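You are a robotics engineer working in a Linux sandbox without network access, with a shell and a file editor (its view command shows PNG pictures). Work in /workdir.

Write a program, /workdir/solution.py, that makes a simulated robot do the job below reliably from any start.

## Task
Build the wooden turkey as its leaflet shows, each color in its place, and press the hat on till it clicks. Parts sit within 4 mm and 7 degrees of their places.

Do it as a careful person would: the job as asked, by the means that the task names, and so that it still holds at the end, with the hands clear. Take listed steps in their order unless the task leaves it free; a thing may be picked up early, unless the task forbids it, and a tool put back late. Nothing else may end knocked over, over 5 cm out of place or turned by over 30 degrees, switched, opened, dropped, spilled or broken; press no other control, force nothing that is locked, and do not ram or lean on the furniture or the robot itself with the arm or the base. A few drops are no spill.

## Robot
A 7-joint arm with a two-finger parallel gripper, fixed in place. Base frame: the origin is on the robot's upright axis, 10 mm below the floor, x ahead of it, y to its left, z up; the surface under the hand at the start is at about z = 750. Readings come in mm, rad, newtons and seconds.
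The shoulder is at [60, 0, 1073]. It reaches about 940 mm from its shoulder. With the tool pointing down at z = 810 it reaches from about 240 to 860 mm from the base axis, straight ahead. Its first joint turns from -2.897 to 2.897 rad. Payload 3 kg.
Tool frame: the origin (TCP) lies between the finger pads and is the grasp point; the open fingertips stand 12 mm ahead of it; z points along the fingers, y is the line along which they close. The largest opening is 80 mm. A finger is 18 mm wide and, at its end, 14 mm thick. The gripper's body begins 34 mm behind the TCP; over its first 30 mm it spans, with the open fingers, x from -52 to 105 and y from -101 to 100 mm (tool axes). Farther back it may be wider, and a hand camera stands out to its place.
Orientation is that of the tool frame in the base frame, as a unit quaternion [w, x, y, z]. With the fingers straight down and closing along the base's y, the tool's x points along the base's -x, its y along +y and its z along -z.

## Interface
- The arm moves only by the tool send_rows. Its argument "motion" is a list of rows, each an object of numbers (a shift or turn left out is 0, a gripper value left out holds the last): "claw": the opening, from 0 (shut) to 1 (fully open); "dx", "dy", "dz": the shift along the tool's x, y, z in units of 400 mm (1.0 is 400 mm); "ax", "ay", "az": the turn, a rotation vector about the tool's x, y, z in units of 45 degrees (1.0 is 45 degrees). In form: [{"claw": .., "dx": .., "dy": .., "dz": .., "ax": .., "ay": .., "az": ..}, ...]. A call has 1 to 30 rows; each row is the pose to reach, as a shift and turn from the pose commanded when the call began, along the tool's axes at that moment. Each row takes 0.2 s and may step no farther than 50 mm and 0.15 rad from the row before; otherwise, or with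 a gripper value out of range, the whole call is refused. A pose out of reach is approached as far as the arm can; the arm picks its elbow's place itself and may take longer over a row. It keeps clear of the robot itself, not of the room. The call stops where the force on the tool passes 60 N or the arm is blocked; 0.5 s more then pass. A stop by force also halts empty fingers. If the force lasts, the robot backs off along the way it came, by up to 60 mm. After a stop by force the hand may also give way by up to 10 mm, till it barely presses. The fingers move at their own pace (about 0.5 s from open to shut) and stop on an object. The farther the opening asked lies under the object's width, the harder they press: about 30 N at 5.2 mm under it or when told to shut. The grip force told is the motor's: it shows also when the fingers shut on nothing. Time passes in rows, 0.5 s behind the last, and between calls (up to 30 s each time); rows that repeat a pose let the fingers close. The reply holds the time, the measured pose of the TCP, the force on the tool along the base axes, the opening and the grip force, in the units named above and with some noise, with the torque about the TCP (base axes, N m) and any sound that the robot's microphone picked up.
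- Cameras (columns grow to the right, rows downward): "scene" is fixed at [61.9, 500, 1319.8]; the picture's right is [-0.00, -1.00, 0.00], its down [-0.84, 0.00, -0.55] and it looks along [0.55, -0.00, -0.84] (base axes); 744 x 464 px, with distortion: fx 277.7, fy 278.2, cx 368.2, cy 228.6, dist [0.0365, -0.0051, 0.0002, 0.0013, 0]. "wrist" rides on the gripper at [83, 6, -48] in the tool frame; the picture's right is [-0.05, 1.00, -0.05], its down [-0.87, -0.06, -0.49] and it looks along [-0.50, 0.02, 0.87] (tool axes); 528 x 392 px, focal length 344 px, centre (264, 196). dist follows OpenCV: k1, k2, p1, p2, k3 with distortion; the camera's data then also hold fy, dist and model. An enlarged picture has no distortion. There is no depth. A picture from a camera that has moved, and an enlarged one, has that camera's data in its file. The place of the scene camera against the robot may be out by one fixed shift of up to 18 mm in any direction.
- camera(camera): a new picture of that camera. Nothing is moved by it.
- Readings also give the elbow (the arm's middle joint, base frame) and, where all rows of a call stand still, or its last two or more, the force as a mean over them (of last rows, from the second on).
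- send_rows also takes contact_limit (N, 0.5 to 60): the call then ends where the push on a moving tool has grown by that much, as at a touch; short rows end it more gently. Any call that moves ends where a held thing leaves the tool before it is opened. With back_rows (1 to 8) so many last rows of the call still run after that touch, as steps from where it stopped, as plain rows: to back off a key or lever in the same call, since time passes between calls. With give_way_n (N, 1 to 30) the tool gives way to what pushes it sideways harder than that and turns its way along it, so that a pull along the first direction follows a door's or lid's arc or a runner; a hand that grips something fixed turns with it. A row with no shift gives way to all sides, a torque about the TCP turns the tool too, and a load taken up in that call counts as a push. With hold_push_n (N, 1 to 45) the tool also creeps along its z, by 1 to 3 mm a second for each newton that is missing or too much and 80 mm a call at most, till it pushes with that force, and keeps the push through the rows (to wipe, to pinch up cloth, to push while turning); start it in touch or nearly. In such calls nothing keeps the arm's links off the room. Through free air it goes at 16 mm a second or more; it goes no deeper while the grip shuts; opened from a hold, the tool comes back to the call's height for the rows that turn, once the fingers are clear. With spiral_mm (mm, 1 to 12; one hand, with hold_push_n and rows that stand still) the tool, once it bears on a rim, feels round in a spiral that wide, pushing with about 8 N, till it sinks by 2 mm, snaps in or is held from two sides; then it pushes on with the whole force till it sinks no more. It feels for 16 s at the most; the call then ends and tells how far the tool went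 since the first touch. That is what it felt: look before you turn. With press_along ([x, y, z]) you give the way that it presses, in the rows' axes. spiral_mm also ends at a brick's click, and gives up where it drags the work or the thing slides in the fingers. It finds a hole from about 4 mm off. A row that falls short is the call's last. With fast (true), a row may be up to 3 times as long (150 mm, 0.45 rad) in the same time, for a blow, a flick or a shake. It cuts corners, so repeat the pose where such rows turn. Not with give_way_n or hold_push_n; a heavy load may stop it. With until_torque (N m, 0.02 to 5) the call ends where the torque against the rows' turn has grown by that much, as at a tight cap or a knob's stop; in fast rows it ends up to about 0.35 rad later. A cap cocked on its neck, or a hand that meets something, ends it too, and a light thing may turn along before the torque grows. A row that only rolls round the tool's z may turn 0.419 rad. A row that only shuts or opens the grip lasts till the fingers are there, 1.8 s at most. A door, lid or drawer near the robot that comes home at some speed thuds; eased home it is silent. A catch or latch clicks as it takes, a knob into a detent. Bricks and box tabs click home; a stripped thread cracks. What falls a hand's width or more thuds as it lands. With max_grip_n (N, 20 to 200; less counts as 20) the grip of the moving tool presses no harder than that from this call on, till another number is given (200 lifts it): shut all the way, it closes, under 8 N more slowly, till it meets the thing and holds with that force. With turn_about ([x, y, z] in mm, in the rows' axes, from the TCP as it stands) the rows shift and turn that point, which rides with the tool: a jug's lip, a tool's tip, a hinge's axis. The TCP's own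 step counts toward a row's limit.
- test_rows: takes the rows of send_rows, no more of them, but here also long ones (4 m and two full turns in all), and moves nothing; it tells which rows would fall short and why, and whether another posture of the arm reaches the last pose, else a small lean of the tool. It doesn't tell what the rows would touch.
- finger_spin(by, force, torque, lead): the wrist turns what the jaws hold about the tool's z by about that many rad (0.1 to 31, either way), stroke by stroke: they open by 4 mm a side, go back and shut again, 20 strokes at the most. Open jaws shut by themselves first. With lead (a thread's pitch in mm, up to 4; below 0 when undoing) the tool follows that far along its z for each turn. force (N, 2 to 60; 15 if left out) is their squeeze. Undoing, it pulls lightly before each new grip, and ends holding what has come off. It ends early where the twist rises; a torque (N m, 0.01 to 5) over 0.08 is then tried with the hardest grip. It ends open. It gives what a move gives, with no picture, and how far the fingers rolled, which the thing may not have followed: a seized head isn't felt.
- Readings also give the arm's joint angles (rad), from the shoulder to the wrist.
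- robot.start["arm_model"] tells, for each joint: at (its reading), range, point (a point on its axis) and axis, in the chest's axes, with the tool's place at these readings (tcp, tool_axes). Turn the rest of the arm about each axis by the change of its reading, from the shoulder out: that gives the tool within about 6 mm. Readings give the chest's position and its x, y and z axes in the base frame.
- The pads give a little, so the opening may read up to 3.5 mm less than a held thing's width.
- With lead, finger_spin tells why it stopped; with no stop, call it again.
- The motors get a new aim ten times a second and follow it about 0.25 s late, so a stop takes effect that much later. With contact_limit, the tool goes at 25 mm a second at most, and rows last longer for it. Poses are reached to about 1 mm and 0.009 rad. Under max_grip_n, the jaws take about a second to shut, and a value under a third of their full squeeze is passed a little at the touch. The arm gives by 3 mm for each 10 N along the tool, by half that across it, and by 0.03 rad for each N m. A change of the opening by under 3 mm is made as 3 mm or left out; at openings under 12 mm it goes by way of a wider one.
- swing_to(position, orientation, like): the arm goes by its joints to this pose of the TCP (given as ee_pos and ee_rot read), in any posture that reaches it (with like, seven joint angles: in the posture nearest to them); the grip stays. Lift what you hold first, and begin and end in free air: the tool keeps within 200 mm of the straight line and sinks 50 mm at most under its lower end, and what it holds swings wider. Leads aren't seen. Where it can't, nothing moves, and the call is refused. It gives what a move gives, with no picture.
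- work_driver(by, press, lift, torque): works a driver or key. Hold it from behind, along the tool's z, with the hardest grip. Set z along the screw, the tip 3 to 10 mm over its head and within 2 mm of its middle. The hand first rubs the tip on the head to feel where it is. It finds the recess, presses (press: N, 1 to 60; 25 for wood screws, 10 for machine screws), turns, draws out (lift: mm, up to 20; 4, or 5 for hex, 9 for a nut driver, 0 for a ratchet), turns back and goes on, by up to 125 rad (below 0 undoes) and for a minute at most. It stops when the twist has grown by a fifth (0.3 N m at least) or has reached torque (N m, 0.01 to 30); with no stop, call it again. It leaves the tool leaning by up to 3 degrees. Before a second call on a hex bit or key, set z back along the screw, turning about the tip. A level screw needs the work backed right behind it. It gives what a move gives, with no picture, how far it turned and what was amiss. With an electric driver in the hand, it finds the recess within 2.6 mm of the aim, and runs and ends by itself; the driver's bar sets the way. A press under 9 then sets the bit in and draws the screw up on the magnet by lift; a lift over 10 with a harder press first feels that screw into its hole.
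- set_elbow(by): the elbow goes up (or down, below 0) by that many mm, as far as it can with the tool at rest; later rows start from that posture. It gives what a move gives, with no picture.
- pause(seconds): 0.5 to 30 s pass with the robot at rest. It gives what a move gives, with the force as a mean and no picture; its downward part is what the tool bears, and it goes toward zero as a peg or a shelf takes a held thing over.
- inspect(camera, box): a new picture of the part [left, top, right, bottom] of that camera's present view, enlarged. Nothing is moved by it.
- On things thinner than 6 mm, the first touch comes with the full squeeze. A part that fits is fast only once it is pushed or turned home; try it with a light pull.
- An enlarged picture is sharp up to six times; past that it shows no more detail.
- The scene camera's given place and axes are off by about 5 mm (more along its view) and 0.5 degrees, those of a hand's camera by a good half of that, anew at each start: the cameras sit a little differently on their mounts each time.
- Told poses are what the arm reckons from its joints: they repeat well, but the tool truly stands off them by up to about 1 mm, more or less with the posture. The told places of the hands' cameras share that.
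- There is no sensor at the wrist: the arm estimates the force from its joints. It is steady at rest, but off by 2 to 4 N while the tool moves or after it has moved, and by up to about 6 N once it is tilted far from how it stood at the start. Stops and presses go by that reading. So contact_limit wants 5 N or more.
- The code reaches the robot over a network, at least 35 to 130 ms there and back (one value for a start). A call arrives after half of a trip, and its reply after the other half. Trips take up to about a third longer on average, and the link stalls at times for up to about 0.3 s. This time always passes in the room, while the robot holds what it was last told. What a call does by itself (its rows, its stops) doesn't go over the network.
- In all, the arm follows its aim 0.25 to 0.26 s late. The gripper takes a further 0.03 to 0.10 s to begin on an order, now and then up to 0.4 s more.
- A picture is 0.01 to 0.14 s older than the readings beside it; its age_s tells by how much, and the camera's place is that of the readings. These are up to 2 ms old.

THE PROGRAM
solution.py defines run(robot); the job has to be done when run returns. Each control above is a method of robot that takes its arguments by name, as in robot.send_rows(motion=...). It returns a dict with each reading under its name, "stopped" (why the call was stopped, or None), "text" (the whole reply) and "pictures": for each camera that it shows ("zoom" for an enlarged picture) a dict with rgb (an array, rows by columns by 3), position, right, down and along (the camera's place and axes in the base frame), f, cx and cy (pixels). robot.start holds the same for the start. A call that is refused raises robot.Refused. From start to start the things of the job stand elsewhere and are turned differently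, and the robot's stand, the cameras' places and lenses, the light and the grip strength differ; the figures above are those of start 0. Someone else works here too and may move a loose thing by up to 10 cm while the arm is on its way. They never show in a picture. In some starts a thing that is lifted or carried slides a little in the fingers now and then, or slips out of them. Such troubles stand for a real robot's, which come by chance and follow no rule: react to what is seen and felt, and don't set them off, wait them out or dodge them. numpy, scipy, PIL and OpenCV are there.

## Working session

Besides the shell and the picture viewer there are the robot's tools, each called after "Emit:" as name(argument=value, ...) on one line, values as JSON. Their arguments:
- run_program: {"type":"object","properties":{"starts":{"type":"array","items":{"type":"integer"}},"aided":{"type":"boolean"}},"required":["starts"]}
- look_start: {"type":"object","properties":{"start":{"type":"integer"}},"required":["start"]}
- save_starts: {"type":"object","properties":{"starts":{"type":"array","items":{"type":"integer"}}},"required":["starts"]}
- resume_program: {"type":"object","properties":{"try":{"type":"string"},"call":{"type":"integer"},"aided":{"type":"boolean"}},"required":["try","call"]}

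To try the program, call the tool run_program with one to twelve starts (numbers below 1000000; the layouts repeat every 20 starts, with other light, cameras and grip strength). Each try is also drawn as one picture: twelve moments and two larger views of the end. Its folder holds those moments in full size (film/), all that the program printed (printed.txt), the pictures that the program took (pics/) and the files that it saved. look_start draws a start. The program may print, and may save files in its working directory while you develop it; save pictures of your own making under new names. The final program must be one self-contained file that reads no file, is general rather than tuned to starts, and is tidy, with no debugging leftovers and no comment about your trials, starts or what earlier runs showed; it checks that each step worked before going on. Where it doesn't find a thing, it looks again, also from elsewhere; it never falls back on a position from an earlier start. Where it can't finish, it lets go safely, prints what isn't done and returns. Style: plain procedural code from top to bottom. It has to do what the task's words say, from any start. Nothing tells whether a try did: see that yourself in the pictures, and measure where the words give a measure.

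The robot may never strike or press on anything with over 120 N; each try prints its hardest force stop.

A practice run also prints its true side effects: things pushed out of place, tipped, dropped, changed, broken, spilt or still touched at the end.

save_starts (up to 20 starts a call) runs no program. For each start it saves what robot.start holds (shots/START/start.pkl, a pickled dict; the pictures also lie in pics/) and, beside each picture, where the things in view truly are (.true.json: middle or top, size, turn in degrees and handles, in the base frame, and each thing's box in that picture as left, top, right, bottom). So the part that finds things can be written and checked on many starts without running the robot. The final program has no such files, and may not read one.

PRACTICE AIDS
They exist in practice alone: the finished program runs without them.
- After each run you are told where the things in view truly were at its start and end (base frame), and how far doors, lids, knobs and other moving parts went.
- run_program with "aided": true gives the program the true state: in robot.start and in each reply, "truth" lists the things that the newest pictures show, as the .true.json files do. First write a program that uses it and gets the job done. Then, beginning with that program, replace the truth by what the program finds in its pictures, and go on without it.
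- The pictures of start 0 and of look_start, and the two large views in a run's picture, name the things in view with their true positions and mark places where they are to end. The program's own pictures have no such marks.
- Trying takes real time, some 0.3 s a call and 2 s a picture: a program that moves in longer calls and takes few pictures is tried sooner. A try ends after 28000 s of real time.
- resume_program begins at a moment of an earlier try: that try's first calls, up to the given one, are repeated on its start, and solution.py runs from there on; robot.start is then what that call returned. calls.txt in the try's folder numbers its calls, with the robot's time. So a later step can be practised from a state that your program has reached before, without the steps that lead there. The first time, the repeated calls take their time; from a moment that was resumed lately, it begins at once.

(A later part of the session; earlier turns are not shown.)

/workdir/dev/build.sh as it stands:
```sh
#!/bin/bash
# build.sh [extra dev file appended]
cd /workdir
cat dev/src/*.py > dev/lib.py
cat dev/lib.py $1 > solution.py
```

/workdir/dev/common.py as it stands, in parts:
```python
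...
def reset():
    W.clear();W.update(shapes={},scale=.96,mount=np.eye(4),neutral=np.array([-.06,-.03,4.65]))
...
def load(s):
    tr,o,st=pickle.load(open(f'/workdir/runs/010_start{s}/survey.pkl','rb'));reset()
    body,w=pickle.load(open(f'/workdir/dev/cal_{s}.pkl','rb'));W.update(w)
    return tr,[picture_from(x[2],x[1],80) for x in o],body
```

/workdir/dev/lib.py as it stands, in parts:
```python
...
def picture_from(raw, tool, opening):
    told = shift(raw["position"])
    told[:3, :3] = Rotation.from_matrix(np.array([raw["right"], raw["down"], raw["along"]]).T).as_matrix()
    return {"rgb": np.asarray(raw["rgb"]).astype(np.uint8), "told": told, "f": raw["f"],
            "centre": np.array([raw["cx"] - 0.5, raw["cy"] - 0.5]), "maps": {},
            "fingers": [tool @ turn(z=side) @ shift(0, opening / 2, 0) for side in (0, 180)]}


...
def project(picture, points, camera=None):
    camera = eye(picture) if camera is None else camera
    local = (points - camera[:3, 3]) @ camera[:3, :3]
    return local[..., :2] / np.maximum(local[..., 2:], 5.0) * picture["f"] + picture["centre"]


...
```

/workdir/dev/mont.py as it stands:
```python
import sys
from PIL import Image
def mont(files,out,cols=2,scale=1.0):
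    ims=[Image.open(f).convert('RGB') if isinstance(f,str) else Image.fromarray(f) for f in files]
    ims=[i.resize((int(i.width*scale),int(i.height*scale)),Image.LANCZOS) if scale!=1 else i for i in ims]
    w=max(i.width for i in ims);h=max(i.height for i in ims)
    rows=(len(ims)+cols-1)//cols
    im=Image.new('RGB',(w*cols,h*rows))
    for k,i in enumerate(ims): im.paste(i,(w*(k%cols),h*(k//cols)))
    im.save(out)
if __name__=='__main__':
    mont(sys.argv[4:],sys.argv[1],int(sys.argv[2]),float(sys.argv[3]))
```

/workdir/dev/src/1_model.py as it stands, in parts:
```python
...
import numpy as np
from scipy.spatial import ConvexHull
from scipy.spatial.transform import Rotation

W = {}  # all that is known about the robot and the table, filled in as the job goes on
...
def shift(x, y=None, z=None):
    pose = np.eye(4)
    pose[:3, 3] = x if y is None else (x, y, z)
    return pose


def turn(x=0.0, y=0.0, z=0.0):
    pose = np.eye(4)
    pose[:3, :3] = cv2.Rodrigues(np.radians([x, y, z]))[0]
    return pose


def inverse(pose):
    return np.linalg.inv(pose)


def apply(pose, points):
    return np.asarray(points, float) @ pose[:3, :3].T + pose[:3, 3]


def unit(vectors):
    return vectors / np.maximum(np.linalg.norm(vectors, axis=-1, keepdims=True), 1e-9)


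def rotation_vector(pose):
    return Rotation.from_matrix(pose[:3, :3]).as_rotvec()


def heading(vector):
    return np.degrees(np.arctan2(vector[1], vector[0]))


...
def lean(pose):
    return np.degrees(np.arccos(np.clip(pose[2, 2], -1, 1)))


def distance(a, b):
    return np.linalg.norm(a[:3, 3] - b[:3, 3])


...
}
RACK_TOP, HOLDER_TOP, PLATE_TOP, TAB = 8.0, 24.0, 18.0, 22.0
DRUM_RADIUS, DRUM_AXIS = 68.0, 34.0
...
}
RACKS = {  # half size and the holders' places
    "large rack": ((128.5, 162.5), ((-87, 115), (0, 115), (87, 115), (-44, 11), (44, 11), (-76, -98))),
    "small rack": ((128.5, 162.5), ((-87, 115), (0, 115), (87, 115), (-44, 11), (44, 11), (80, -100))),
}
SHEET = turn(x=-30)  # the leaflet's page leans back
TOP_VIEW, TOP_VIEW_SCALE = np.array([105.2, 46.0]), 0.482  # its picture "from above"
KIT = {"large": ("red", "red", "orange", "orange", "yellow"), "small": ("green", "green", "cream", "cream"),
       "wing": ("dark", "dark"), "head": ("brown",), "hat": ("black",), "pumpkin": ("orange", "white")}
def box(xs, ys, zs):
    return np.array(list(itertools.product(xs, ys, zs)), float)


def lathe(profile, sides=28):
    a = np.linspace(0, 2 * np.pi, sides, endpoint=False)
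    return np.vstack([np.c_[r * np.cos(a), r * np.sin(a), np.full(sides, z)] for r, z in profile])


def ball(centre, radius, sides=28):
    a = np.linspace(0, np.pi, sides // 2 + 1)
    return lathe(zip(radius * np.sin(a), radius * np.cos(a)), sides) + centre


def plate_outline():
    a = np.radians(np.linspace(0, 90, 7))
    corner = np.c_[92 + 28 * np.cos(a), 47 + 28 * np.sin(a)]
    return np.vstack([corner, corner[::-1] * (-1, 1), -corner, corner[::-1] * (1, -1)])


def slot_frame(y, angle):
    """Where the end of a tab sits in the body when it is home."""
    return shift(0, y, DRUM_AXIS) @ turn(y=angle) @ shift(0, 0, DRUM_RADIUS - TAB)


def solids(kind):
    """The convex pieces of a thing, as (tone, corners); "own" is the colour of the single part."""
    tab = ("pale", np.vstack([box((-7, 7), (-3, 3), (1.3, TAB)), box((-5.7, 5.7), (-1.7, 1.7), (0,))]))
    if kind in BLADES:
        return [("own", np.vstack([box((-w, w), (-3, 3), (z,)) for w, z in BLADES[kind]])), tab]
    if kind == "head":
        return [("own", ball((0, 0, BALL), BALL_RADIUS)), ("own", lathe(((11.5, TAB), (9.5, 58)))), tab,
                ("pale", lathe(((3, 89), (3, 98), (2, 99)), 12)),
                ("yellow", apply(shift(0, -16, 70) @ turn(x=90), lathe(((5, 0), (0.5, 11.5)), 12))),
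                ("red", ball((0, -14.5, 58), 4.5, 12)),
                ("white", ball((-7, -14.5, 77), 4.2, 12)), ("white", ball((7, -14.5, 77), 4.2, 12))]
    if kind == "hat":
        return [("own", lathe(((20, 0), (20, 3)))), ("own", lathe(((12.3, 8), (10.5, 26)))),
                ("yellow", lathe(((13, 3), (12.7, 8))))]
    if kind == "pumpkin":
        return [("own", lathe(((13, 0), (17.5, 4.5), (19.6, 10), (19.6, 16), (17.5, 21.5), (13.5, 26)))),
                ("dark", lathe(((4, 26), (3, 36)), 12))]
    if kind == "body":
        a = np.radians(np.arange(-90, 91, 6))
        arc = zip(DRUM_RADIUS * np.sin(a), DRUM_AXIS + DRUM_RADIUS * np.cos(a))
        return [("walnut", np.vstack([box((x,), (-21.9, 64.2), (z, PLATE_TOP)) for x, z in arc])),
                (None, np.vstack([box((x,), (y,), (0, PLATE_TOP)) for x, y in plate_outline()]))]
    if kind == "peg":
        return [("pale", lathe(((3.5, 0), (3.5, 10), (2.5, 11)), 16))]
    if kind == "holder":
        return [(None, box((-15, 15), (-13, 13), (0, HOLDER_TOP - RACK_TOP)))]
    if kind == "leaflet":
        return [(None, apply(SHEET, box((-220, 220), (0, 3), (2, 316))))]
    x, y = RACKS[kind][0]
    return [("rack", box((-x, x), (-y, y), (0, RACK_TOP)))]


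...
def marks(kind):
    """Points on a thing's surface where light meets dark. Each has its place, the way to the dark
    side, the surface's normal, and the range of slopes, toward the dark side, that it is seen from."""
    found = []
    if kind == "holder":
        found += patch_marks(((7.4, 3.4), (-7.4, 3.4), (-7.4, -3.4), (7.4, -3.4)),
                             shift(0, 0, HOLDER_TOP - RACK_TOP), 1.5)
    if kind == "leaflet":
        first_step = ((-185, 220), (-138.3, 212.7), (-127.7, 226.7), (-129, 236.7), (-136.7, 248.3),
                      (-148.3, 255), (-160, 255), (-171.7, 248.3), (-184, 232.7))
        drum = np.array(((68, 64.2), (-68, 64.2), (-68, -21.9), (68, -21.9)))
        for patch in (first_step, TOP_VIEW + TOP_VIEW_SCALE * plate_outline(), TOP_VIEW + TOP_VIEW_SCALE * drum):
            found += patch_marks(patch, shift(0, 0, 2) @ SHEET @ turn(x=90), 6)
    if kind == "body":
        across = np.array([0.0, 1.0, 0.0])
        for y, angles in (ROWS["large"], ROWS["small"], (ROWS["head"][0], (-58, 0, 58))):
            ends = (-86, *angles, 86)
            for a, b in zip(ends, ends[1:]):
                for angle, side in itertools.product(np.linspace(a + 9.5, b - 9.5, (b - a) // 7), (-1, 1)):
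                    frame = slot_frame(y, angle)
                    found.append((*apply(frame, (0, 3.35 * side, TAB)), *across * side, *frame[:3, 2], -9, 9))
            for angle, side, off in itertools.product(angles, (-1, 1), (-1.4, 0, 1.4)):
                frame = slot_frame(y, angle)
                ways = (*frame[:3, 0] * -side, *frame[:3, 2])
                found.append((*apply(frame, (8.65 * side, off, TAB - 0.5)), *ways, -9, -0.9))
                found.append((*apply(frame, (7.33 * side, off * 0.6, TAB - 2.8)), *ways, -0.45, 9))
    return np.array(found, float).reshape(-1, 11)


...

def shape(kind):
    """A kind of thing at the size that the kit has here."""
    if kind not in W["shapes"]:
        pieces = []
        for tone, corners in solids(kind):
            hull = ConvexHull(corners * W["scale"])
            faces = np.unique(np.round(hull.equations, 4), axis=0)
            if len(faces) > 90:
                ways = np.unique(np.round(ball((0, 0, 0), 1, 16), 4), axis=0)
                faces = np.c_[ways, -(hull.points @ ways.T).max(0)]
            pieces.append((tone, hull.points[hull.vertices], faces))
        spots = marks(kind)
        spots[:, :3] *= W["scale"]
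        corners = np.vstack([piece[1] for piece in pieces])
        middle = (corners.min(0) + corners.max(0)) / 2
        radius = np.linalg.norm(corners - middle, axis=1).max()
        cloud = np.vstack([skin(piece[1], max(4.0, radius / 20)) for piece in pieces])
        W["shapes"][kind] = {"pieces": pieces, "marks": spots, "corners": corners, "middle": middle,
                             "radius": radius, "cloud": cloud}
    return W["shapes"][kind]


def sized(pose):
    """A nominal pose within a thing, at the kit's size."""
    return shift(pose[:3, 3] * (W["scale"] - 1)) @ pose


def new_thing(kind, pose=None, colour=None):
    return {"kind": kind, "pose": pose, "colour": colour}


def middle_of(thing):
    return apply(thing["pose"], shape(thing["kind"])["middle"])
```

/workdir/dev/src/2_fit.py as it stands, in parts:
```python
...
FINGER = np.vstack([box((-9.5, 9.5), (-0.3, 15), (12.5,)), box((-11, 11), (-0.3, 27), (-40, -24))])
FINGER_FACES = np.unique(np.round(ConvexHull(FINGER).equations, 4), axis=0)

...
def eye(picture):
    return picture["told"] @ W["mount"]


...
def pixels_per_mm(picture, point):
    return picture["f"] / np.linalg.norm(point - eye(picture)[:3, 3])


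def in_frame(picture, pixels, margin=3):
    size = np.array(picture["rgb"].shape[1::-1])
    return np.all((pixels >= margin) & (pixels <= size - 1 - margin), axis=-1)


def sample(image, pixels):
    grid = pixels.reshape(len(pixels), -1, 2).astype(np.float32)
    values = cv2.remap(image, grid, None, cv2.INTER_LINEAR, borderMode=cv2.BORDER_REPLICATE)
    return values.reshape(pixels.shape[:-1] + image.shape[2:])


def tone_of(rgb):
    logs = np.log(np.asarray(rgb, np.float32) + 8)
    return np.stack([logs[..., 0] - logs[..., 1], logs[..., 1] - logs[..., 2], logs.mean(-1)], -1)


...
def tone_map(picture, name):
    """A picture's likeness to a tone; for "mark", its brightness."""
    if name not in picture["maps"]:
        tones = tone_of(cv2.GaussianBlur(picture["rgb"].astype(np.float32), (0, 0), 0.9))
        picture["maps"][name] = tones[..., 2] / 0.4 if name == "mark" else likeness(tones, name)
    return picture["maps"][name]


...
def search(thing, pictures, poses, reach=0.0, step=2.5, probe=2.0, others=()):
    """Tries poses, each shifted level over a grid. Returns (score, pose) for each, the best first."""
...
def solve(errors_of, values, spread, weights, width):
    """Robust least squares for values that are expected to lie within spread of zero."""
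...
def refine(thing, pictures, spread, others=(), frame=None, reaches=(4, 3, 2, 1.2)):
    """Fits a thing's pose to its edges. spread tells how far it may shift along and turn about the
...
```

View /workdir/view/a.png

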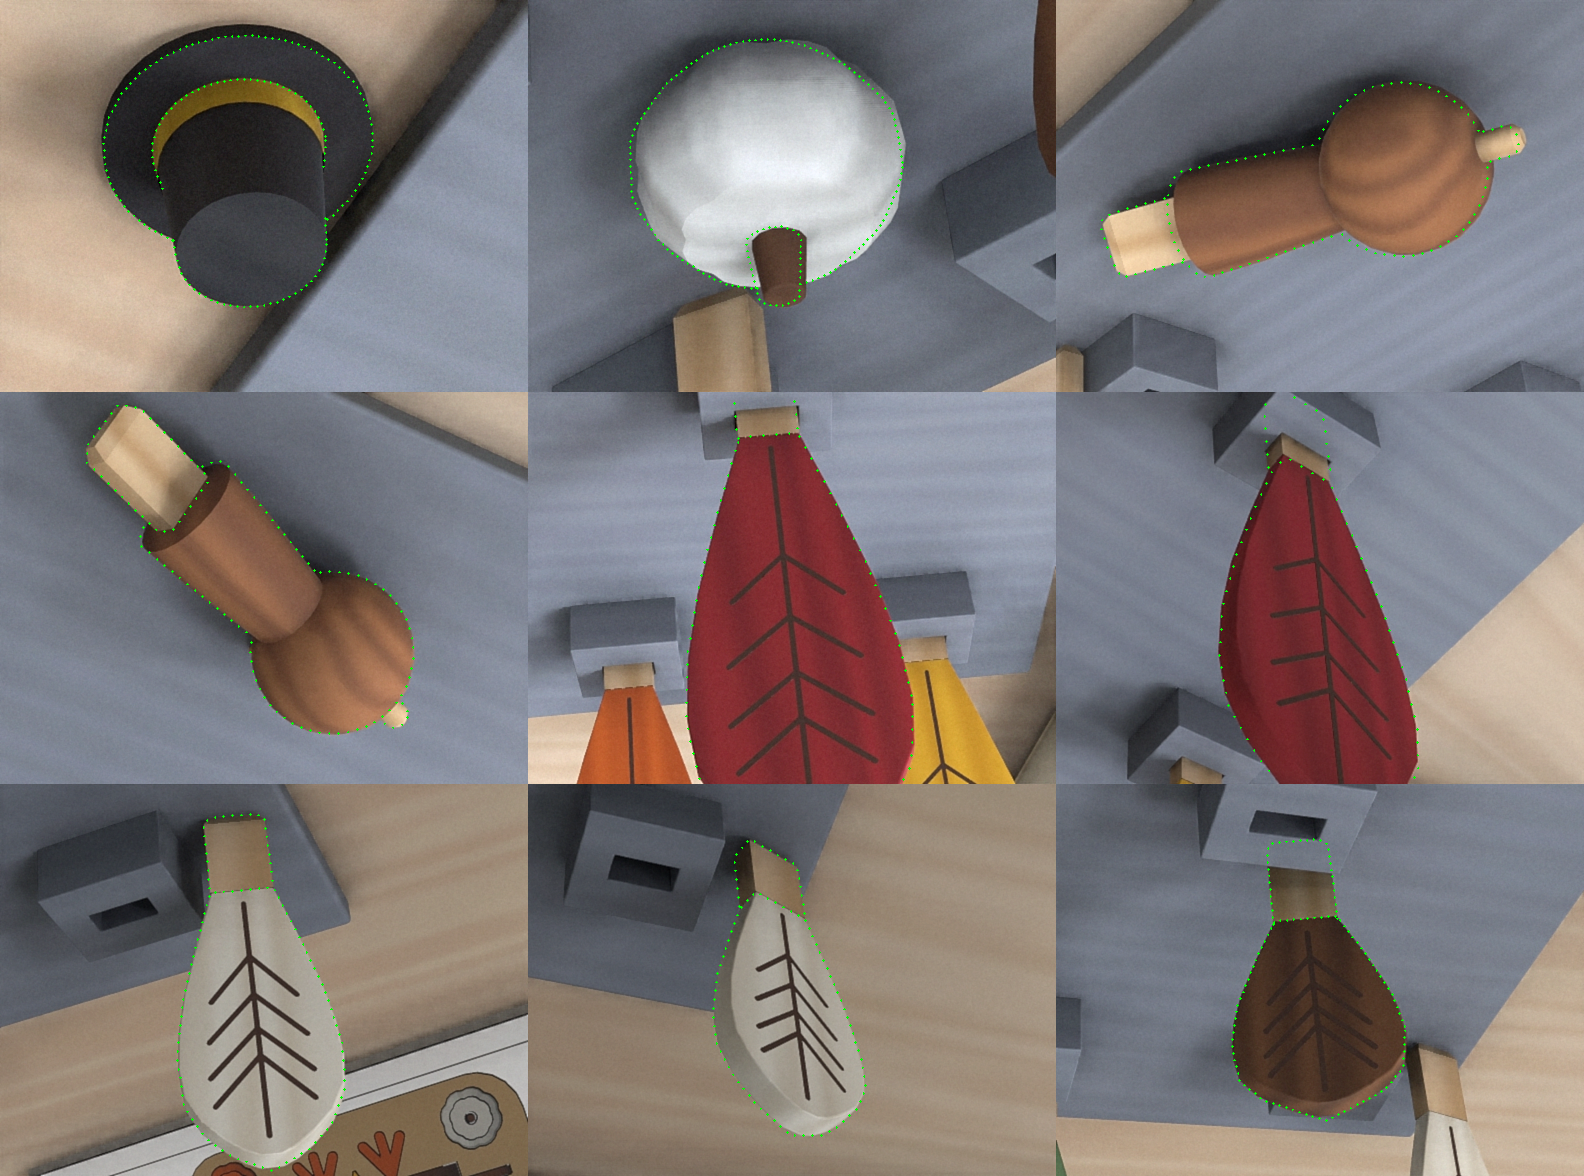

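```bash
cd /workdir && python3 - <<'E'
f='dev/src/1_model.py';s=open(f).read()
a=s.index('RACK_TOP, HOLDER_TOP');b=s.index('RACKS = {')
s=s[:a]+'''RACK_TOP, HOLDER_HEIGHT, PLATE_TOP, TAB, SLOT_DEPTH = 8.0, 16.0, 18.0, 23.7, 22.0
DRUM_RADIUS, DRUM_AXIS = 68.0, 34.0
ROWS = {"large": (52.0, (-48, -24, 0, 24, 48)), "small": (24.9, (-36, -12, 12, 36)),
        "wing": (-8.1, (-58, 58)), "head": (-8.1, (0,))}
PEGS = ((-86.0, -46.0), (86.0, -46.0))
BALL, BALL_RADIUS, HAT_SEAT = 73.5, 18.0, 91.0
BLADES = {  # (half width, height) up the outline
    "large": ((7, TAB), (17.7, 60), (21.9, 80), (23, 95), (21, 107.5), (14.7, 117), (6, 125), (0, 129)),
    "small": ((7, TAB), (15, 51.6), (17, 65.8), (16.5, 74), (12.8, 81.6), (7.7, 86.6), (0, 90.3)),
    "wing": ((7, TAB), (16.2, 45), (17.9, 54), (16.9, 60), (12.3, 65), (0, 70.5)),
}
'''+s[b:]
s=s.replace("HOLDER_TOP - RACK_TOP","HOLDER_HEIGHT")
s=s.replace("DRUM_RADIUS - TAB","DRUM_RADIUS - SLOT_DEPTH").replace("3.35 * side, TAB","3.35 * side, SLOT_DEPTH").replace("off, TAB - 0.5","off, SLOT_DEPTH - 0.5").replace("0.6, TAB - 2.8","0.6, SLOT_DEPTH - 2.8")
a=s.index('    tab = ("pale"');b=s.index('    if kind == "body":\n        a = np')
s=s[:a]+'''    tab = ("pale", np.vstack([box((-7, 7), (-3, 3), (3, TAB)), box((-5.2, 5.2), (-1.2, 1.2), (0,))]))
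    if kind in BLADES:
        return [("own", np.vstack([box((-w, w), (-3, 3), (z,)) for w, z in BLADES[kind]])), tab]
    if kind == "head":
        return [("own", ball((0, 0, BALL), BALL_RADIUS)), ("own", lathe(((12.1, 24.2), (9.6, 59)))), tab,
                ("pale", lathe(((3.05, 91), (3.05, 97.7), (2, 98.8)), 12)),
                ("yellow", apply(shift(0, -17, 71.5) @ turn(x=90), lathe(((5, 0), (0.5, 10.5)), 12))),
                ("red", ball((0, -14.5, 59), 4.5, 12)),
                ("white", ball((-7, -14.5, 78.5), 4.2, 12)), ("white", ball((7, -14.5, 78.5), 4.2, 12))]
    if kind == "hat":
        return [("own", lathe(((20, 0), (20, 3)))), ("own", lathe(((12.2, 8), (10.7, 25.7)))),
                ("yellow", lathe(((12.8, 3), (12.4, 8))))]
    if kind == "pumpkin":
        return [("own", lathe(((12.3, 0), (16.6, 4.5), (19.5, 10), (19.6, 16), (17, 21.5), (12.5, 26.5)))),
                ("dark", lathe(((4, 26.5), (3, 35.7)), 12))]
'''+s[b:]
open(f,'w').write(s)
E
dev/build.sh
python3 - <<'E'
import pickle,numpy as np
s=pickle.load(open('/workdir/shots/3/start.pkl','rb'))
for k,v in s.items():
    if k not in('pictures','text','truth'): print(k,v)
E
```

```text
stopped None
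time 0.0
ee_pos [330.1, 452.5, 1093.3]
ee_rot [0.0, 0.0, 1.0, 0.0]
wrist_force [0.0, 0.0, 0.0]
ft_torque [0.0, 0.0, 0.0]
gripper_width 80.0
grasp_force 0.0
joint angles [1.031, -0.079, 0.002, 2.103, 0.0, 1.117, 1.031]
elbow [89.0, 49.0, 1394.8]
chest position [0.0, 0.2, 1072.8]
chest axes [[1.0, 0.0, 0.0], [0.0, 1.0, 0.0], [0.0, 0.0, 1.0]]
arm_model {'at': [1.03097, -0.07889, 0.00175, 2.10365, -0.00035, 1.11631, 1.03219], 'range': [[-2.86234, 2.86234], [-1.72788, 1.72788], [-2.86234, 2.86234], [0.10472, 3.03687], [-2.86234, 2.86234], [-0.57596, 3.12414], [-3.64774, 2.07694]], 'point': [[60.0, 0.0, 0.0], [60.0, 0.0, 0.0], [47.2, -21.4, 315.0], [89.4, 49.3, 321.5], [284.8, 376.7, 227.3], [284.8, 376.7, 227.3], [329.9, 452.3, 120.3]], 'axis': [[0.0, 0.0, 1.0], [-0.8578, 0.514, 0.0], [-0.0405, -0.0676, 0.9969], [-0.8587, 0.5125, -0.0001], [0.4606, 0.7717, -0.4386], [-0.8588, 0.5123, -0.0005], [0.0006, 0.0002, -1.0]], 'slides': [False, False, False, False, False, False, False], 'tcp': [330.0, 452.3, 20.3], 'tool_axes': [[-1.0, -0.0007, -0.0006], [-0.0007, 1.0, 0.0002], [0.0006, 0.0002, -1.0]]}
```

```bash
cd /workdir && cat > dev/t_hand.py <<'E'
from common import *
tr,o=pickle.load(open('runs/007_start9/tour.pkl','rb'));reset()
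H=[((-19,19),(-101,101),(-50,-34)),((-32,32),(-103,103),(-100,-50)),((-52,-19),(-20,20),(-100,-45)),((58,105),(-22,22),(-82,-36)),((30,70),(-12,12),(-100,-60)),((-45,45),(-45,45),(-160,-100))]
ims=[]
for x in o[56:62]:
    p=picture_from(x[2],x[1],80);im=np.clip(p['rgb']*1.5,0,255).astype(np.uint8).copy()
    for b in H:
        c=box(*b);u=project(p,apply(x[1],c))
        for i in range(8):
            for j in (1,2,4):
                if not i&j: cv2.line(im,tuple(np.int32(u[i])),tuple(np.int32(u[i|j])),(0,255,0),1)
    ims.append(im)
print(apply(inverse(o[0][1]),o[0][2]['position']))
mont(ims,'view/a.png',3,.75)
E
python3 dev/t_hand.py
```

```text
[ 84.82  -0.33 -52.38]
```

View /workdir/view/a.png

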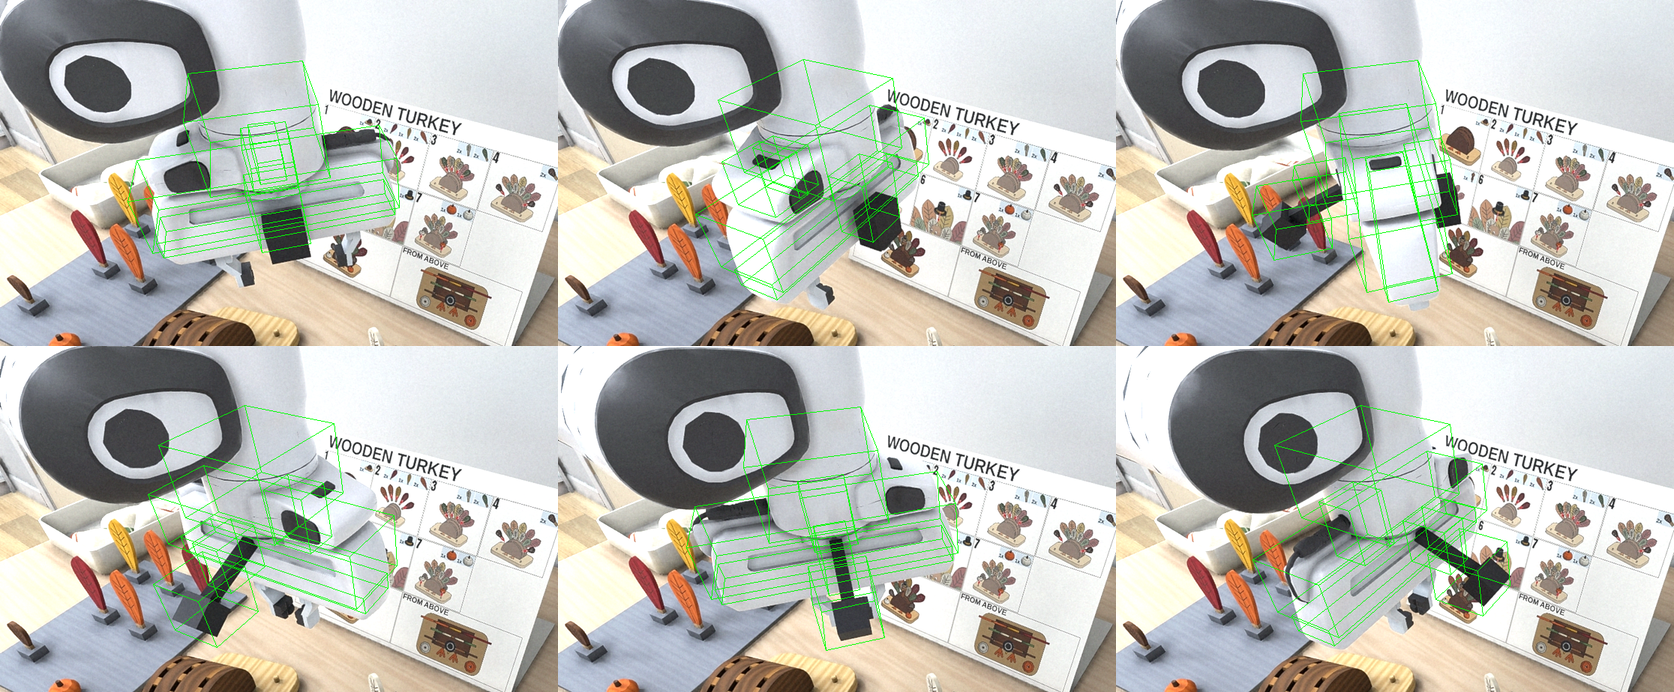

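```bash
cd /workdir && python3 - <<'E'
f='dev/src/1_model.py';s=open(f).read()
s=s.replace("from scipy.spatial import ConvexHull\n","from scipy.spatial import ConvexHull, cKDTree\n")
a=s.index('RACKS = {');b=s.index('SHEET = ')
s=s[:a]+'''RACK = (128.5, 162.5)  # half its size
HOLDERS = ((-87, 115), (0, 115), (87, 115), (-44, 11), (44, 11))  # on both racks
LAST_HOLDER = ((80, -100), (-76, -98))  # on the right rack, on the left rack
'''+s[b:]
s=s.replace('''    x, y = RACKS[kind][0]
    return [("rack", box((-x, x), (-y, y), (0, RACK_TOP)))]''','''    return [("rack", box((-1, 1), (-1, 1), (0, 1)) * (*RACK, RACK_TOP))]''')
s=s.replace('''def shape(kind):''','''def faces_of(corners):
    """Planes round some corners, as rows of outward normal and offset. Round things get fewer."""
    faces = np.unique(np.round(ConvexHull(corners).equations, 4), axis=0)
    if len(faces) > 90:
        ways = np.unique(np.round(ball((0, 0, 0), 1, 16), 4), axis=0)
        faces = np.c_[ways, -(corners @ ways.T).max(0)]
    return faces


def shape(kind):''')
a=s.index('            hull = ConvexHull(corners * W');b=s.index('        spots = marks(kind)')
s=s[:a]+'''            corners = corners[ConvexHull(corners).vertices] * W["scale"]
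            pieces.append((tone, corners, faces_of(corners)))
'''+s[b:]
s=s.replace("max(4.0, radius / 20)","max(3.5, radius / 26)")
s+='''
def corners_of(thing):
    return apply(thing["pose"], shape(thing["kind"])["corners"])


def cloud_of(thing):
    return apply(thing["pose"], shape(thing["kind"])["cloud"])


def known_things(*left_out):
    """All things whose pose is known. Those that ride on another are first brought along with it."""
    for thing in W["things"]:
        if thing["base"]:
            thing["pose"] = thing["base"]["pose"] @ thing["within"]
    return [t for t in W["things"] if t["pose"] is not None and not any(t is other for other in left_out)]


def of_kind(*kinds):
    return [thing for thing in known_things() if thing["kind"] in kinds]


def ground(points):
    """The height of the table, or of the rack or the body's plate, under some points."""
    heights = np.full(np.shape(points)[:-1], W["table"])
    for thing in of_kind("rack", "body"):
        half, top = (RACK, RACK_TOP) if thing["kind"] == "rack" else (plate_outline().max(0), PLATE_TOP)
        inside = (np.abs(apply(inverse(thing["pose"]), points)[..., :2]) / W["scale"] < half).all(-1)
        heights = np.where(inside, W["table"] + top * W["scale"], heights)
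    return heights

'''
s=s.replace('''def new_thing(kind, pose=None, colour=None):
    return {"kind": kind, "pose": pose, "colour": colour}''','''def new_thing(kind, colour=None, base=None, within=None):
    thing = {"kind": kind, "colour": colour, "pose": None, "base": base, "within": within}
    W["things"].append(thing)
    return thing''')
open(f,'w').write(s)
f='dev/src/2_fit.py';s=open(f).read()
s=s.replace("FINGER_FACES = np.unique(np.round(ConvexHull(FINGER).equations, 4), axis=0)","FINGER_FACES = faces_of(FINGER)")
open(f,'w').write("\n"+s.lstrip("\n").rstrip("\n")+"\n\n")
E
cat > dev/src/3_arm.py <<'E'

# ---------------------------------------------------------------- the arm and the room that it needs

FINGER_PIECES = (box((-9, 9), (0, 15), (12, -6)),
                 np.vstack([box((-9, 9), (4, 15), (-6,)), box((-11, 11), (8, 26.5), (-24, -40))]))
HAND_PIECES = (np.vstack([box((-19, 19), (-101, 101), (-34,)), box((-32, 32), (-104, 104), (-100,))]),
               box((-52, 0), (-20, 20), (-40, -85)), box((-55, 55), (-95, 95), (-105, -165)),
               box((-50, 50), (-50, 50), (-100, -265)))
CAMERA_CASE = box((-22, 22), (-22, 22), (-38, 2))


def arm_at(joints):
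    """The tool's pose at some joint angles, a point on each joint's axis, and these axes."""
    arm, pose = W["arm"], W["chest"]
    points, axes = [], []
    for point, axis, angle in zip(arm["point"], arm["axis"], joints - arm["at"]):
        points.append(apply(pose, point))
        axes.append(pose[:3, :3] @ axis)
        pose = pose @ shift(point) @ turn(*np.degrees(axis * angle)) @ shift(-point)
    return pose @ arm["tool"], np.array(points), np.array(axes)


def strain(joints):
    """How awkward a posture is: twisted, stretched or near a joint's limit. Returns its slope too."""
    low, high = W["arm"]["range"].T
    twist = joints * (0, 0, 1, 0, 0.7, 0, 0)
    over = joints - np.clip(joints, low + 0.35, high - 0.35)
    return twist @ joints + 20 * over @ over, twist + 3 * over


def posture_for(target, joints=None):
    """Joint angles that reach a pose, starting from the given ones, or None."""
    if joints is None:
        bearing = np.radians(heading(apply(target, (0, 0, -200))))
        level = target[:2, 0] + target[:2, 2] * target[2, 0] / max(1 - target[2, 2], 0.1)
        roll = (bearing - np.radians(heading(-level)) + 3.93) % (2 * np.pi) - 3.93
        joints = np.array([bearing, 0.2, 0, 2.0, 0, 0.95, roll])
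    for count in range(40):
        tool, points, axes = arm_at(joints)
        error = np.r_[(target[:3, 3] - tool[:3, 3]) / 400, rotation_vector(target[:3, :3] @ tool[:3, :3].T)]
        if count > 7 and np.linalg.norm(error) < 0.002:
            return joints
        slopes = np.c_[np.cross(axes, tool[:3, 3] - points) / 400, axes].T
        ease = -0.25 * 0.9 ** count * strain(joints)[1]
        step = ease + slopes.T @ np.linalg.solve(slopes @ slopes.T + 0.002 * np.eye(6), error - slopes @ ease)
        joints = np.clip(joints + step / max(1, np.abs(step).max() / 0.5), *W["arm"]["range"].T)
    return None


def surroundings(*left_out):
    """Points on everything that stands on the table."""
    return cKDTree(np.vstack([cloud_of(thing) for thing in known_things(*left_out)] + [W["clutter"]]))


def gap_to(pieces, points):
    return min((points @ faces[:, :3].T + faces[:, 3]).max(1).min(initial=40) for _, faces in pieces)


def hand_room(tool, opening, around):
    """The least gap between the hand and what is around. The fingers, whose place is surer, get 4 mm more."""
    local = apply(inverse(tool), around.data)
    local = local[(local[:, 2] < 50) & (np.abs(local[:, 1]) < 145) & (np.abs(local[:, 0] - 28) < 125)]
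    beside = np.c_[local[:, 0], np.abs(local[:, 1]) - opening / 2, local[:, 2]]
    tips = apply(tool, box((-9, 9), (-opening / 2 - 15, opening / 2 + 15), (12,)))
    lowest = min(apply(tool, corners)[:, 2].min() for corners, _ in W["hand"])
    fingers = min(gap_to(W["finger"], beside[np.abs(local[:, 0]) < 50]), tips[:, 2].min() - W["table"])
    return min(gap_to(W["hand"], local), lowest - W["table"], fingers + 4)


def arm_room(joints, around):
    _, points, axes = arm_at(joints)
    centres = np.vstack([np.linspace(points[3], points[4], 5), points[5] + np.outer((-70, 70), axes[5])])
    return min(around.query(centres, distance_upper_bound=110)[0].min(), centres[:, 2].min() - W["table"]) - 65


# ---------------------------------------------------------------- moving and looking

def note(reply, target=None):
    """Takes down a reply's readings. Tells whether the tool got to where it was sent."""
    tool = shift(reply["ee_pos"])
    tool[:3, :3] = Rotation.from_quat(np.roll(reply["ee_rot"], -1)).as_matrix()
    target = W.get("aim", tool) if target is None else target
    arrived = (not reply["stopped"] and distance(tool, target) < 4
               and np.linalg.norm(rotation_vector(inverse(tool) @ target)) < 0.04)
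    gave_up = reply["stopped"] or "out of reach" in reply["text"]
    W.update(tool=tool, aim=tool if gave_up else target, joints=np.array(reply["joint angles"]), reply=reply,
             opening=reply["gripper_width"], force=np.array(reply["wrist_force"]))
    if W["held"]:
        W["held"]["pose"] = tool @ W["in hand"]
    return arrived


def try_move(robot, target, step=40, **options):
    """Goes straight to a pose. Tells whether the tool got there."""
    way = inverse(W["aim"]) @ target
    path, spin = way[:3, 3], rotation_vector(way)
    count = min(30, int(max(np.linalg.norm(path) / step, np.linalg.norm(spin) / 0.14)) + 1)
    change = np.r_[path / 400, spin / (np.pi / 4)]
    rows = [dict(zip(("dx", "dy", "dz", "ax", "ay", "az"), (change * (i + 1) / count).tolist()))
            for i in range(count)]
    return note(robot.send_rows(motion=rows, **options), target)


def move(robot, target, step=40, **options):
    if not try_move(robot, target, step, **options):
        raise RuntimeError(f"a move fell short ({W['reply']['stopped']})")


def set_grip(robot, opening):
    note(robot.send_rows(motion=[{"claw": float(min(opening / 80, 1))}] * 2, max_grip_n=70))


def raised(pose, height):
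    """A pose lifted to a height; at the edge of the arm's reach it is drawn in as well."""
    rise = max(0.0, height - pose[2, 3])
    wrist = apply(pose, (0, 0, -200))[:2]
    inward = np.clip((np.linalg.norm(wrist) - 680) / 250, 0, 0.4) * rise
    return shift(*-unit(wrist) * inward, rise) @ pose


def swing_is_free(first, last, around):
    for joints in np.linspace(first, last, int(np.abs(last - first).max() / 0.05) + 2):
        tool = arm_at(joints)[0]
        room = min(hand_room(tool, W["opening"], around), arm_room(joints, around))
        if W["held"]:
            load = cloud_of(dict(W["held"], pose=tool @ W["in hand"]))
            room = min(room, around.query(load[::3], distance_upper_bound=30)[0].min(), load[:, 2].min() - W["table"])
        if room < 22:
            return False
    return True


def travel(robot, goal, joints=None):
    """Goes to a pose over everything in between, and no higher than that takes."""
    joints = posture_for(goal, joints)
    if joints is None:
        raise RuntimeError("a pose is out of reach")
    around = surroundings(W["held"])
    for height in np.arange(min(W["aim"][2, 3], goal[2, 3]), W["table"] + 560, 25):
        up, over = raised(W["aim"], height), raised(goal, height)
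        first, last = posture_for(up, W["joints"]), posture_for(over, joints)
        if height <= W["aim"][2, 3]:
            first = W["joints"]
        if first is None or last is None or not swing_is_free(first, last, around):
            continue
        if distance(up, W["aim"]) > 1:
            move(robot, up)
        try:
            reply = robot.swing_to(position=over[:3, 3].tolist(), like=last.tolist(),
                                   orientation=np.roll(Rotation.from_matrix(over[:3, :3]).as_quat(), 1).tolist())
        except robot.Refused:
            continue
        if not note(reply, over):
            raise RuntimeError(f"a swing fell short ({reply['stopped']})")
        if distance(over, goal) > 1:
            move(robot, goal, 30)
        return
    raise RuntimeError("there is no free way to a pose")


def look(robot, points=None):
    """A picture of the hand camera at rest, enlarged so that it just holds some points."""
    note(robot.pause(seconds=0.5))
    size = np.array(W["lens"]["rgb"].shape[1::-1])
    centre = half = size / 2
    if points is not None:
        pixels = np.clip(project(W["lens"], points, W["tool"] @ W["camera"] @ W["mount"]), 0, size)
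        half = size * np.clip(0.56 * (np.ptp(pixels, axis=0) / size).max(), 0.1, 0.5)
        centre = np.clip((pixels.min(0) + pixels.max(0)) / 2, half, size - half)
    reply = robot.inspect(camera="wrist", box=np.round(np.r_[centre - half, centre + half]).astype(int).tolist())
    return picture_from(reply["pictures"]["zoom"], W["tool"], W["opening"])


def view_pose(target, bearing, slant, away):
    """The tool's pose from which the camera sees a point, looking along a bearing, slanted from straight down."""
    along = W["camera"][:3, 2]
    pose = turn(z=bearing) @ turn(y=180 + np.degrees(np.arctan2(-along[0], along[2])) - slant)
    return shift(target - apply(pose @ W["camera"], (0, 0, away))) @ pose


def look_from(robot, views, points=None):
    """Pictures from those of some poses that the arm can get to."""
    pictures = []
    for pose in views:
        around = surroundings(W["held"])
        while hand_room(pose, W["opening"], around) < 30:
            pose = pose @ shift(-20 * W["camera"][:3, 2])
        if posture_for(pose) is not None:
            travel(robot, pose)
            pictures.append(look(robot, points))
    return pictures

E
cat > dev/src/4_find.py <<'E'

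# ---------------------------------------------------------------- finding things

KEYS = {  # a point well inside the main colour of each kind
    "large": (0, 0, 85), "small": (0, 0, 62), "wing": (0, 0, 50), "head": (0, 0, BALL), "hat": (0, 0, 12),
    "pumpkin": (0, 0, 14), "body": (0, 21, 70), "rack": (0, 0, RACK_TOP),
    "leaflet": apply(SHEET, (TOP_VIEW[0], 0, TOP_VIEW[1] + 12)),
}
GRID = np.dstack([*np.meshgrid(np.arange(-500, 1050, 4.0), np.arange(-1050, 1050, 4.0)), np.zeros((525, 388))])


def key_of(thing):
    return apply(thing["pose"], np.multiply(KEYS[thing["kind"]], W["scale"]))


def ways_to_rest(kind):
    """The ways in which a kind of thing stands or lies, the likeliest first: for each, its turns."""
    def spun(tip, span, step, rolls=(0,)):
        return [turn(z=a) @ turn(x=tip) @ turn(z=roll) for a in range(0, span, step) for roll in rolls]

    if kind in BLADES:
        return [spun(0, 180, 15), spun(90, 360, 10)]
    return {"head": [spun(83, 360, 12, (-60, 60))], "body": [spun(0, 360, 6)], "rack": [spun(0, 180, 3)],
            "hat": [spun(0, 1, 1), spun(112, 360, 15), spun(180, 1, 1)], "leaflet": [spun(0, 360, 5)],
            "pumpkin": [spun(0, 1, 1), spun(90, 360, 15), spun(135, 360, 20)]}[kind]


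def resting(kind, turned, spot):
    """The pose in which a turned thing rests on the ground with its key point over a spot."""
    key = key_of({"kind": kind, "pose": turned})
    floor = ground(spot) if kind in KIT else W["table"]
    return shift(*(spot - key)[:2], floor - apply(turned, shape(kind)["corners"])[:, 2].min()) @ turned


def in_sight(picture, points):
    """Which points lie in a picture, and not behind the fingers."""
    clear = np.ones(picture["rgb"].shape[:2], np.float32)
    for pose in picture["fingers"]:
        cv2.fillConvexPoly(clear, cv2.convexHull(project(picture, apply(pose, FINGER)).astype(np.int32)), 0)
    pixels = project(picture, points)
    return in_frame(picture, pixels) & (sample(clear, pixels) > 0.99)


def likely_spots(pictures, tone, height, size, count):
    """Where the pictures agree on a patch of a tone, about that large and that high over the table."""
    points = GRID + (0, 0, W["table"] + height)
    total, views = 0, 1
    for picture in pictures:
        seen = in_sight(picture, points)
        total, views = total + seen * sample(tone_map(picture, tone), project(picture, points)), views + seen
    votes = (total / views).astype(np.float32)
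    votes = cv2.GaussianBlur(votes, (0, 0), size / 16) - 0.8 * cv2.GaussianBlur(votes, (0, 0), size / 4)
    peaks = (votes == cv2.dilate(votes, np.ones((11, 11)))) & (votes > 0.04)
    return points[peaks][np.argsort(-votes[peaks])[:count]]


def best_views(pictures, spot, count=5):
    seeing = [picture for picture in pictures if in_sight(picture, spot[None])[0]]
    return sorted(seeing, key=lambda picture: -pixels_per_mm(picture, spot))[:count]


def neighbours(thing, spot):
    """What may hide a thing that is near a spot."""
    return [other for other in known_things(thing) if other["kind"] not in ("rack", "leaflet")
            and np.linalg.norm(middle_of(other) - spot) < 130 + shape(other["kind"])["radius"]]


def settle(thing, pose, pictures, others):
    """Fits a thing from a rough pose. Returns how well the pictures bear it out, and the pose."""
    spread = (6, 6, W["table doubt"], 0.1, 0.1, 4)
    if thing["kind"] in KIT:
        spread = (4, 4, 2, 2, 2, 8) if lean(pose) < 10 else (4, 4, 4, 8, 8, 8)
    pose, share = refine(dict(thing, pose=pose), pictures, spread, others, reaches=(6, 4, 3, 2))
    contrast = search(thing, pictures, [pose], others=others)[0][0]
    return np.sqrt(share * max(contrast, 0)), pose


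def sightings(thing, pictures, turns, count=7):
    """Where a thing may rest in one of some turns: (merit, pose), the best first."""
    kind = thing["kind"]
    tone = thing["colour"] or ("rack" if kind == "rack" else "walnut")
    size = {"rack": 260, "body": 100, "leaflet": 50}.get(kind, 24)
    height = key_of(dict(thing, pose=resting(kind, turns[0], np.zeros(3))))[2] - W["table"] + 5
    found = []
    for spot in likely_spots(pictures, tone, height, size, count):
        views, others = best_views(pictures, spot), neighbours(thing, spot)
        poses = [resting(kind, turned, spot) for turned in turns]
        rough = search(thing, views[:3], poses, 9 + size / 8, 2.5 + size / 100, 2.5 + size / 60)[:5]
        rough = search(thing, views, [pose for _, pose in rough], 6, 2, 2.5, others)[:2]
        if rough[0][0] > 0.06:
            found.append(max((settle(thing, pose, views, others) for _, pose in rough), key=lambda fit: fit[0]))
    return sorted(found, key=lambda fit: -fit[0])


def is_taken(thing, pose):
    """Whether something else is known to be where a thing would be."""
    key = key_of(dict(thing, pose=pose))
    for other in known_things(thing):
        local = apply(inverse(other["pose"]), key)[None]
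        pieces = [piece[1:] for piece in shape(other["kind"])["pieces"]]
        if other["kind"] in (*KIT, "leaflet", thing["kind"]) and gap_to(pieces, local) < 2.5:
            return True
        if other["kind"] == "body" and gap_to(pieces[:1], local) < 1:
            return True
    return False


def find(thing, pictures):
    """Looks for a thing all over some pictures, and notes its pose, or None."""
    best, thing["pose"], thing["base"] = (0.3, None), None, None
    for turns in ways_to_rest(thing["kind"]):
        fits = [fit for fit in sightings(thing, pictures, turns) if not is_taken(thing, fit[1])]
        best = max([best] + fits, key=lambda fit: fit[0])
    thing["merit"], thing["pose"] = best
    return thing["pose"] is not None


def learn_tones(pictures):
    """Finds what neutral grey and the table look like in this light."""
    tones = np.vstack([tone_of(cv2.resize(p["rgb"][:290], None, fx=0.2, fy=0.2, interpolation=cv2.INTER_AREA))
                       .reshape(-1, 3) for p in pictures])
    warmth = tones[:, 0] + tones[:, 1]
    low, high = np.percentile(warmth, (2, 12))
    W["neutral"] = np.median(tones[(warmth >= low) & (warmth <= high)], axis=0)
    racks = of_kind("rack")
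    if racks:
        square = box(np.linspace(-1, 1, 9), np.linspace(-1, 1, 9), (1,)) * (*RACK, RACK_TOP) * W["scale"]
        rim = square[np.abs(square[:, 0]) > 110] * (1.12, 1, 0)
        W["neutral"] = tone_at(pictures, np.vstack([apply(rack["pose"], 0.9 * square) for rack in racks]))
        W["table tone"] = tone_at(pictures, np.vstack([apply(rack["pose"], rim) for rack in racks])) - W["neutral"]
    for picture in pictures:
        picture["maps"].clear()


def tone_at(pictures, points):
    colours = [sample(cv2.blur(p["rgb"], (3, 3)), project(p, points))[in_sight(p, points)] for p in pictures]
    return np.median(tone_of(np.vstack(colours)), axis=0)

E
dev/build.sh; cat > dev/t_find.py <<'E'
from common import *
import json,glob
def tname(t): 
    return {'large':'large %s feather','small':'small %s feather','pumpkin':'%s pumpkin'}.get(t['kind'],'turkey '+t['kind']+'%.0s')%t['colour']
for s in map(int,sys.argv[1:]):
    tr,P,body=load(s);S=P[:14];t0=time.time()
    W.update(things=[],table=body['pose'][2,3]);W['table doubt']=.3;W['table tone']=(.16,.25,.23)
    b=new_thing('body');b['pose']=body['pose']
    for i in range(2): r=new_thing('rack');find(r,S)
    learn_tones(S)
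    R=sorted(of_kind('rack'),key=lambda r:heading(r['pose'][:3,3]))
    for r,l in zip(R,LAST_HOLDER):
        if r['pose'][:2,1]@r['pose'][:2,3]<0: r['pose']=r['pose']@turn(z=180)
        for x,y in (*HOLDERS,l): new_thing('holder',None,r,sized(shift(x,y,RACK_TOP)))
    print(s,'racks',[(r['pose'][:2,3].round(),round(r['merit'],2)) for r in R],W['table tone'],round(time.time()-t0,1))
    out=''
    for kind,cols in KIT.items():
        for c in cols:
            t=new_thing(kind,c)
            if not find(t,S): out+=f' {kind[0]}{c[0]}:NONE';continue
            T=[x for x in tr if x['name']==tname(t)]
            e=min([np.linalg.norm(middle_of(t)-x['centre']) for x in T],default=-1)
            out+=f" {kind[:2]}{c[0]}:{t['merit']:.2f}/{e:.1f}/{lean(t['pose']):.0f}"
    print(out,round(time.time()-t0,1))
E
python3 dev/t_find.py 20 24
```

```text
20 racks [(array([596., 199.]), np.float64(0.5)), (array([197., 621.]), np.float64(0.47))] [0.22 0.24 0.44] 1.5
 lar:0.65/0.5/1 lar:0.61/0.8/1 lao:0.73/0.6/1 lao:0.75/0.9/1 lay:0.73/1.5/1 smg:0.66/0.3/1 smg:0.58/1.3/0 smc:0.69/1.1/0 smc:0.64/1.3/0 wid:0.73/1.3/2 wid:0.69/1.3/1 hb:NONE hab:0.64/1.7/1 puo:0.73/8.6/150 puw:0.74/9.5/131 27.8
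24 racks [(array([651., 281.]), np.float64(0.68)), (array([160., 591.]), np.float64(0.68))] [0.18 0.16 0.38] 1.6
 lar:0.85/0.2/1 lar:0.80/0.5/2 lao:0.76/1.0/1 lao:0.74/0.9/1 lay:0.81/0.8/2 smg:0.78/1.2/0 smg:0.76/0.4/0 smc:0.69/0.6/0 smc:0.65/0.7/0 wid:0.77/0.4/0 wid:0.76/1.2/0 heb:0.64/1.2/82 hab:0.65/0.9/0 puo:0.76/8.8/158 puw:0.74/0.9/1 28.0
```

```bash
cd /workdir && python3 - <<'E'
f='dev/src/4_find.py';s=open(f).read()
s=s.replace('''        best = max([best] + fits, key=lambda fit: fit[0])
''','''        best = max([best] + fits, key=lambda fit: fit[0])
        if best[0] > 0.55:
            break
''')
open(f,'w').write(s)
E
dev/build.sh; export OMP_NUM_THREADS=1 OPENBLAS_NUM_THREADS=1; (python3 dev/t_find.py 21 22 23 25 > /tmp/a.txt &  python3 dev/t_find.py 26 27 28 29 > /tmp/b.txt; wait); cat /tmp/a.txt /tmp/b.txt | sed 's/np.float64//g;s/array//g'
```

```text
21 racks [(([ 572., -117.]), (0.6)), (([414., 438.]), (0.64))] [0.13 0.33 0.19] 1.9
 lar:0.82/0.5/1 lar:0.75/0.3/1 lao:0.77/0.1/1 lao:0.75/0.5/2 lay:0.81/0.4/2 smg:0.72/1.0/0 smg:0.65/0.5/0 smc:0.72/0.8/1 smc:0.66/1.0/0 wid:0.75/0.9/0 wid:0.68/0.6/0 heb:0.70/0.6/83 hab:0.58/1.2/0 puo:0.75/1.3/1 puw:0.75/1.0/1 14.5
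22 racks [(([ 631., -187.]), (0.62)), (([464., 400.]), (0.63))] [0.21 0.25 0.19] 1.5
 lar:0.69/0.5/1 lar:0.68/0.3/1 lao:0.76/0.6/1 lao:0.72/0.4/2 lay:0.73/0.8/2 smg:0.76/1.4/0 smg:0.74/1.0/0 smc:0.67/1.0/0 smc:0.58/0.6/1 wid:0.69/1.0/1 wid:0.67/1.5/1 hb:NONE hab:0.57/1.7/1 puo:0.73/0.5/1 puw:0.66/1.2/1 13.2
23 racks [(([691., -65.]), (0.63)), (([374., 437.]), (0.65))] [0.13 0.35 0.15] 1.7
 lar:0.79/0.8/2 lar:0.70/1.0/1 lao:0.82/0.6/2 lao:0.74/1.1/1 lay:0.78/1.1/2 smg:0.80/1.3/0 smg:0.74/1.5/0 smc:0.68/1.3/0 smc:0.68/1.5/0 wid:0.75/1.8/1 wid:0.74/1.0/1 heb:0.73/1.9/83 hab:0.67/1.9/0 puo:0.64/0.4/2 puw:0.68/1.3/69 14.8
25 racks [(([647., -71.]), (0.66)), (([284., 403.]), (0.63))] [0.15 0.16 0.35] 1.7
 lar:0.68/1.0/2 lar:0.66/1.0/2 lao:0.59/2.6/1 lao:0.58/1.5/2 lay:0.65/1.4/2 smg:0.67/1.3/0 smg:0.63/1.6/0 smc:0.59/1.6/0 smc:0.57/1.4/0 wid:0.67/2.1/1 wid:0.65/1.6/0 heb:0.70/1.9/82 hab:0.59/2.4/1 puo:0.72/1.4/1 pw:NONE 15.0
26 racks [(([577., 157.]), (0.64)), (([171., 609.]), (0.67))] [0.18 0.14 0.36] 2.0
 lar:0.74/1.4/1 lar:0.69/0.8/1 lao:0.65/1.2/1 lao:0.64/0.6/2 lay:0.76/0.6/2 smg:0.72/0.5/1 smg:0.68/1.0/1 smc:0.65/0.8/0 smc:0.64/1.5/0 wid:0.68/1.6/1 wid:0.68/2.5/1 hb:NONE hab:0.66/0.3/1 puo:0.55/0.5/1 puw:0.71/0.9/2 14.5
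27 racks [(([666., -24.]), (0.69)), (([342., 458.]), (0.7))] [0.12 0.33 0.12] 1.8
 lar:0.75/0.7/1 lar:0.75/1.4/1 lao:0.74/1.7/1 lao:0.67/1.2/1 lay:0.74/1.3/1 smg:0.75/0.6/0 smg:0.69/1.5/0 smc:0.73/0.5/0 smc:0.72/1.0/0 wid:0.73/1.3/1 wid:0.72/0.9/1 heb:0.70/1.0/83 hab:0.54/0.6/1 puo:0.63/0.8/1 puw:0.74/0.7/1 15.5
28 racks [(([589., 182.]), (0.57)), (([133., 564.]), (0.6))] [0.11 0.35 0.13] 1.9
 lar:0.71/0.8/1 lar:0.68/1.6/1 lao:0.78/1.2/1 lao:0.74/1.6/2 lay:0.75/1.8/2 smg:0.67/1.6/1 smg:0.66/1.0/0 smc:0.65/1.2/0 smc:0.63/1.5/0 wid:0.66/1.3/1 wid:0.66/1.9/0 heb:0.71/2.1/83 hab:0.52/1.9/1 puo:0.60/1.1/1 puw:0.67/1.3/1 15.9
29 racks [(([ 444., -454.]), (0.55)), (([489., 121.]), (0.56))] [0.16 0.2  0.45] 1.7
 lar:0.65/0.7/1 lar:0.55/0.6/2 lao:0.54/0.4/2 lao:0.53/0.2/2 lay:0.72/0.8/2 smg:0.72/0.7/0 smg:0.67/0.7/1 smc:0.57/1.1/0 smc:0.55/1.5/0 wid:0.65/0.4/1 wid:0.58/1.2/1 heb:0.69/1.9/83 hab:0.33/1.1/1 puo:0.64/0.7/2 puw:0.71/10.0/153 19.4
```

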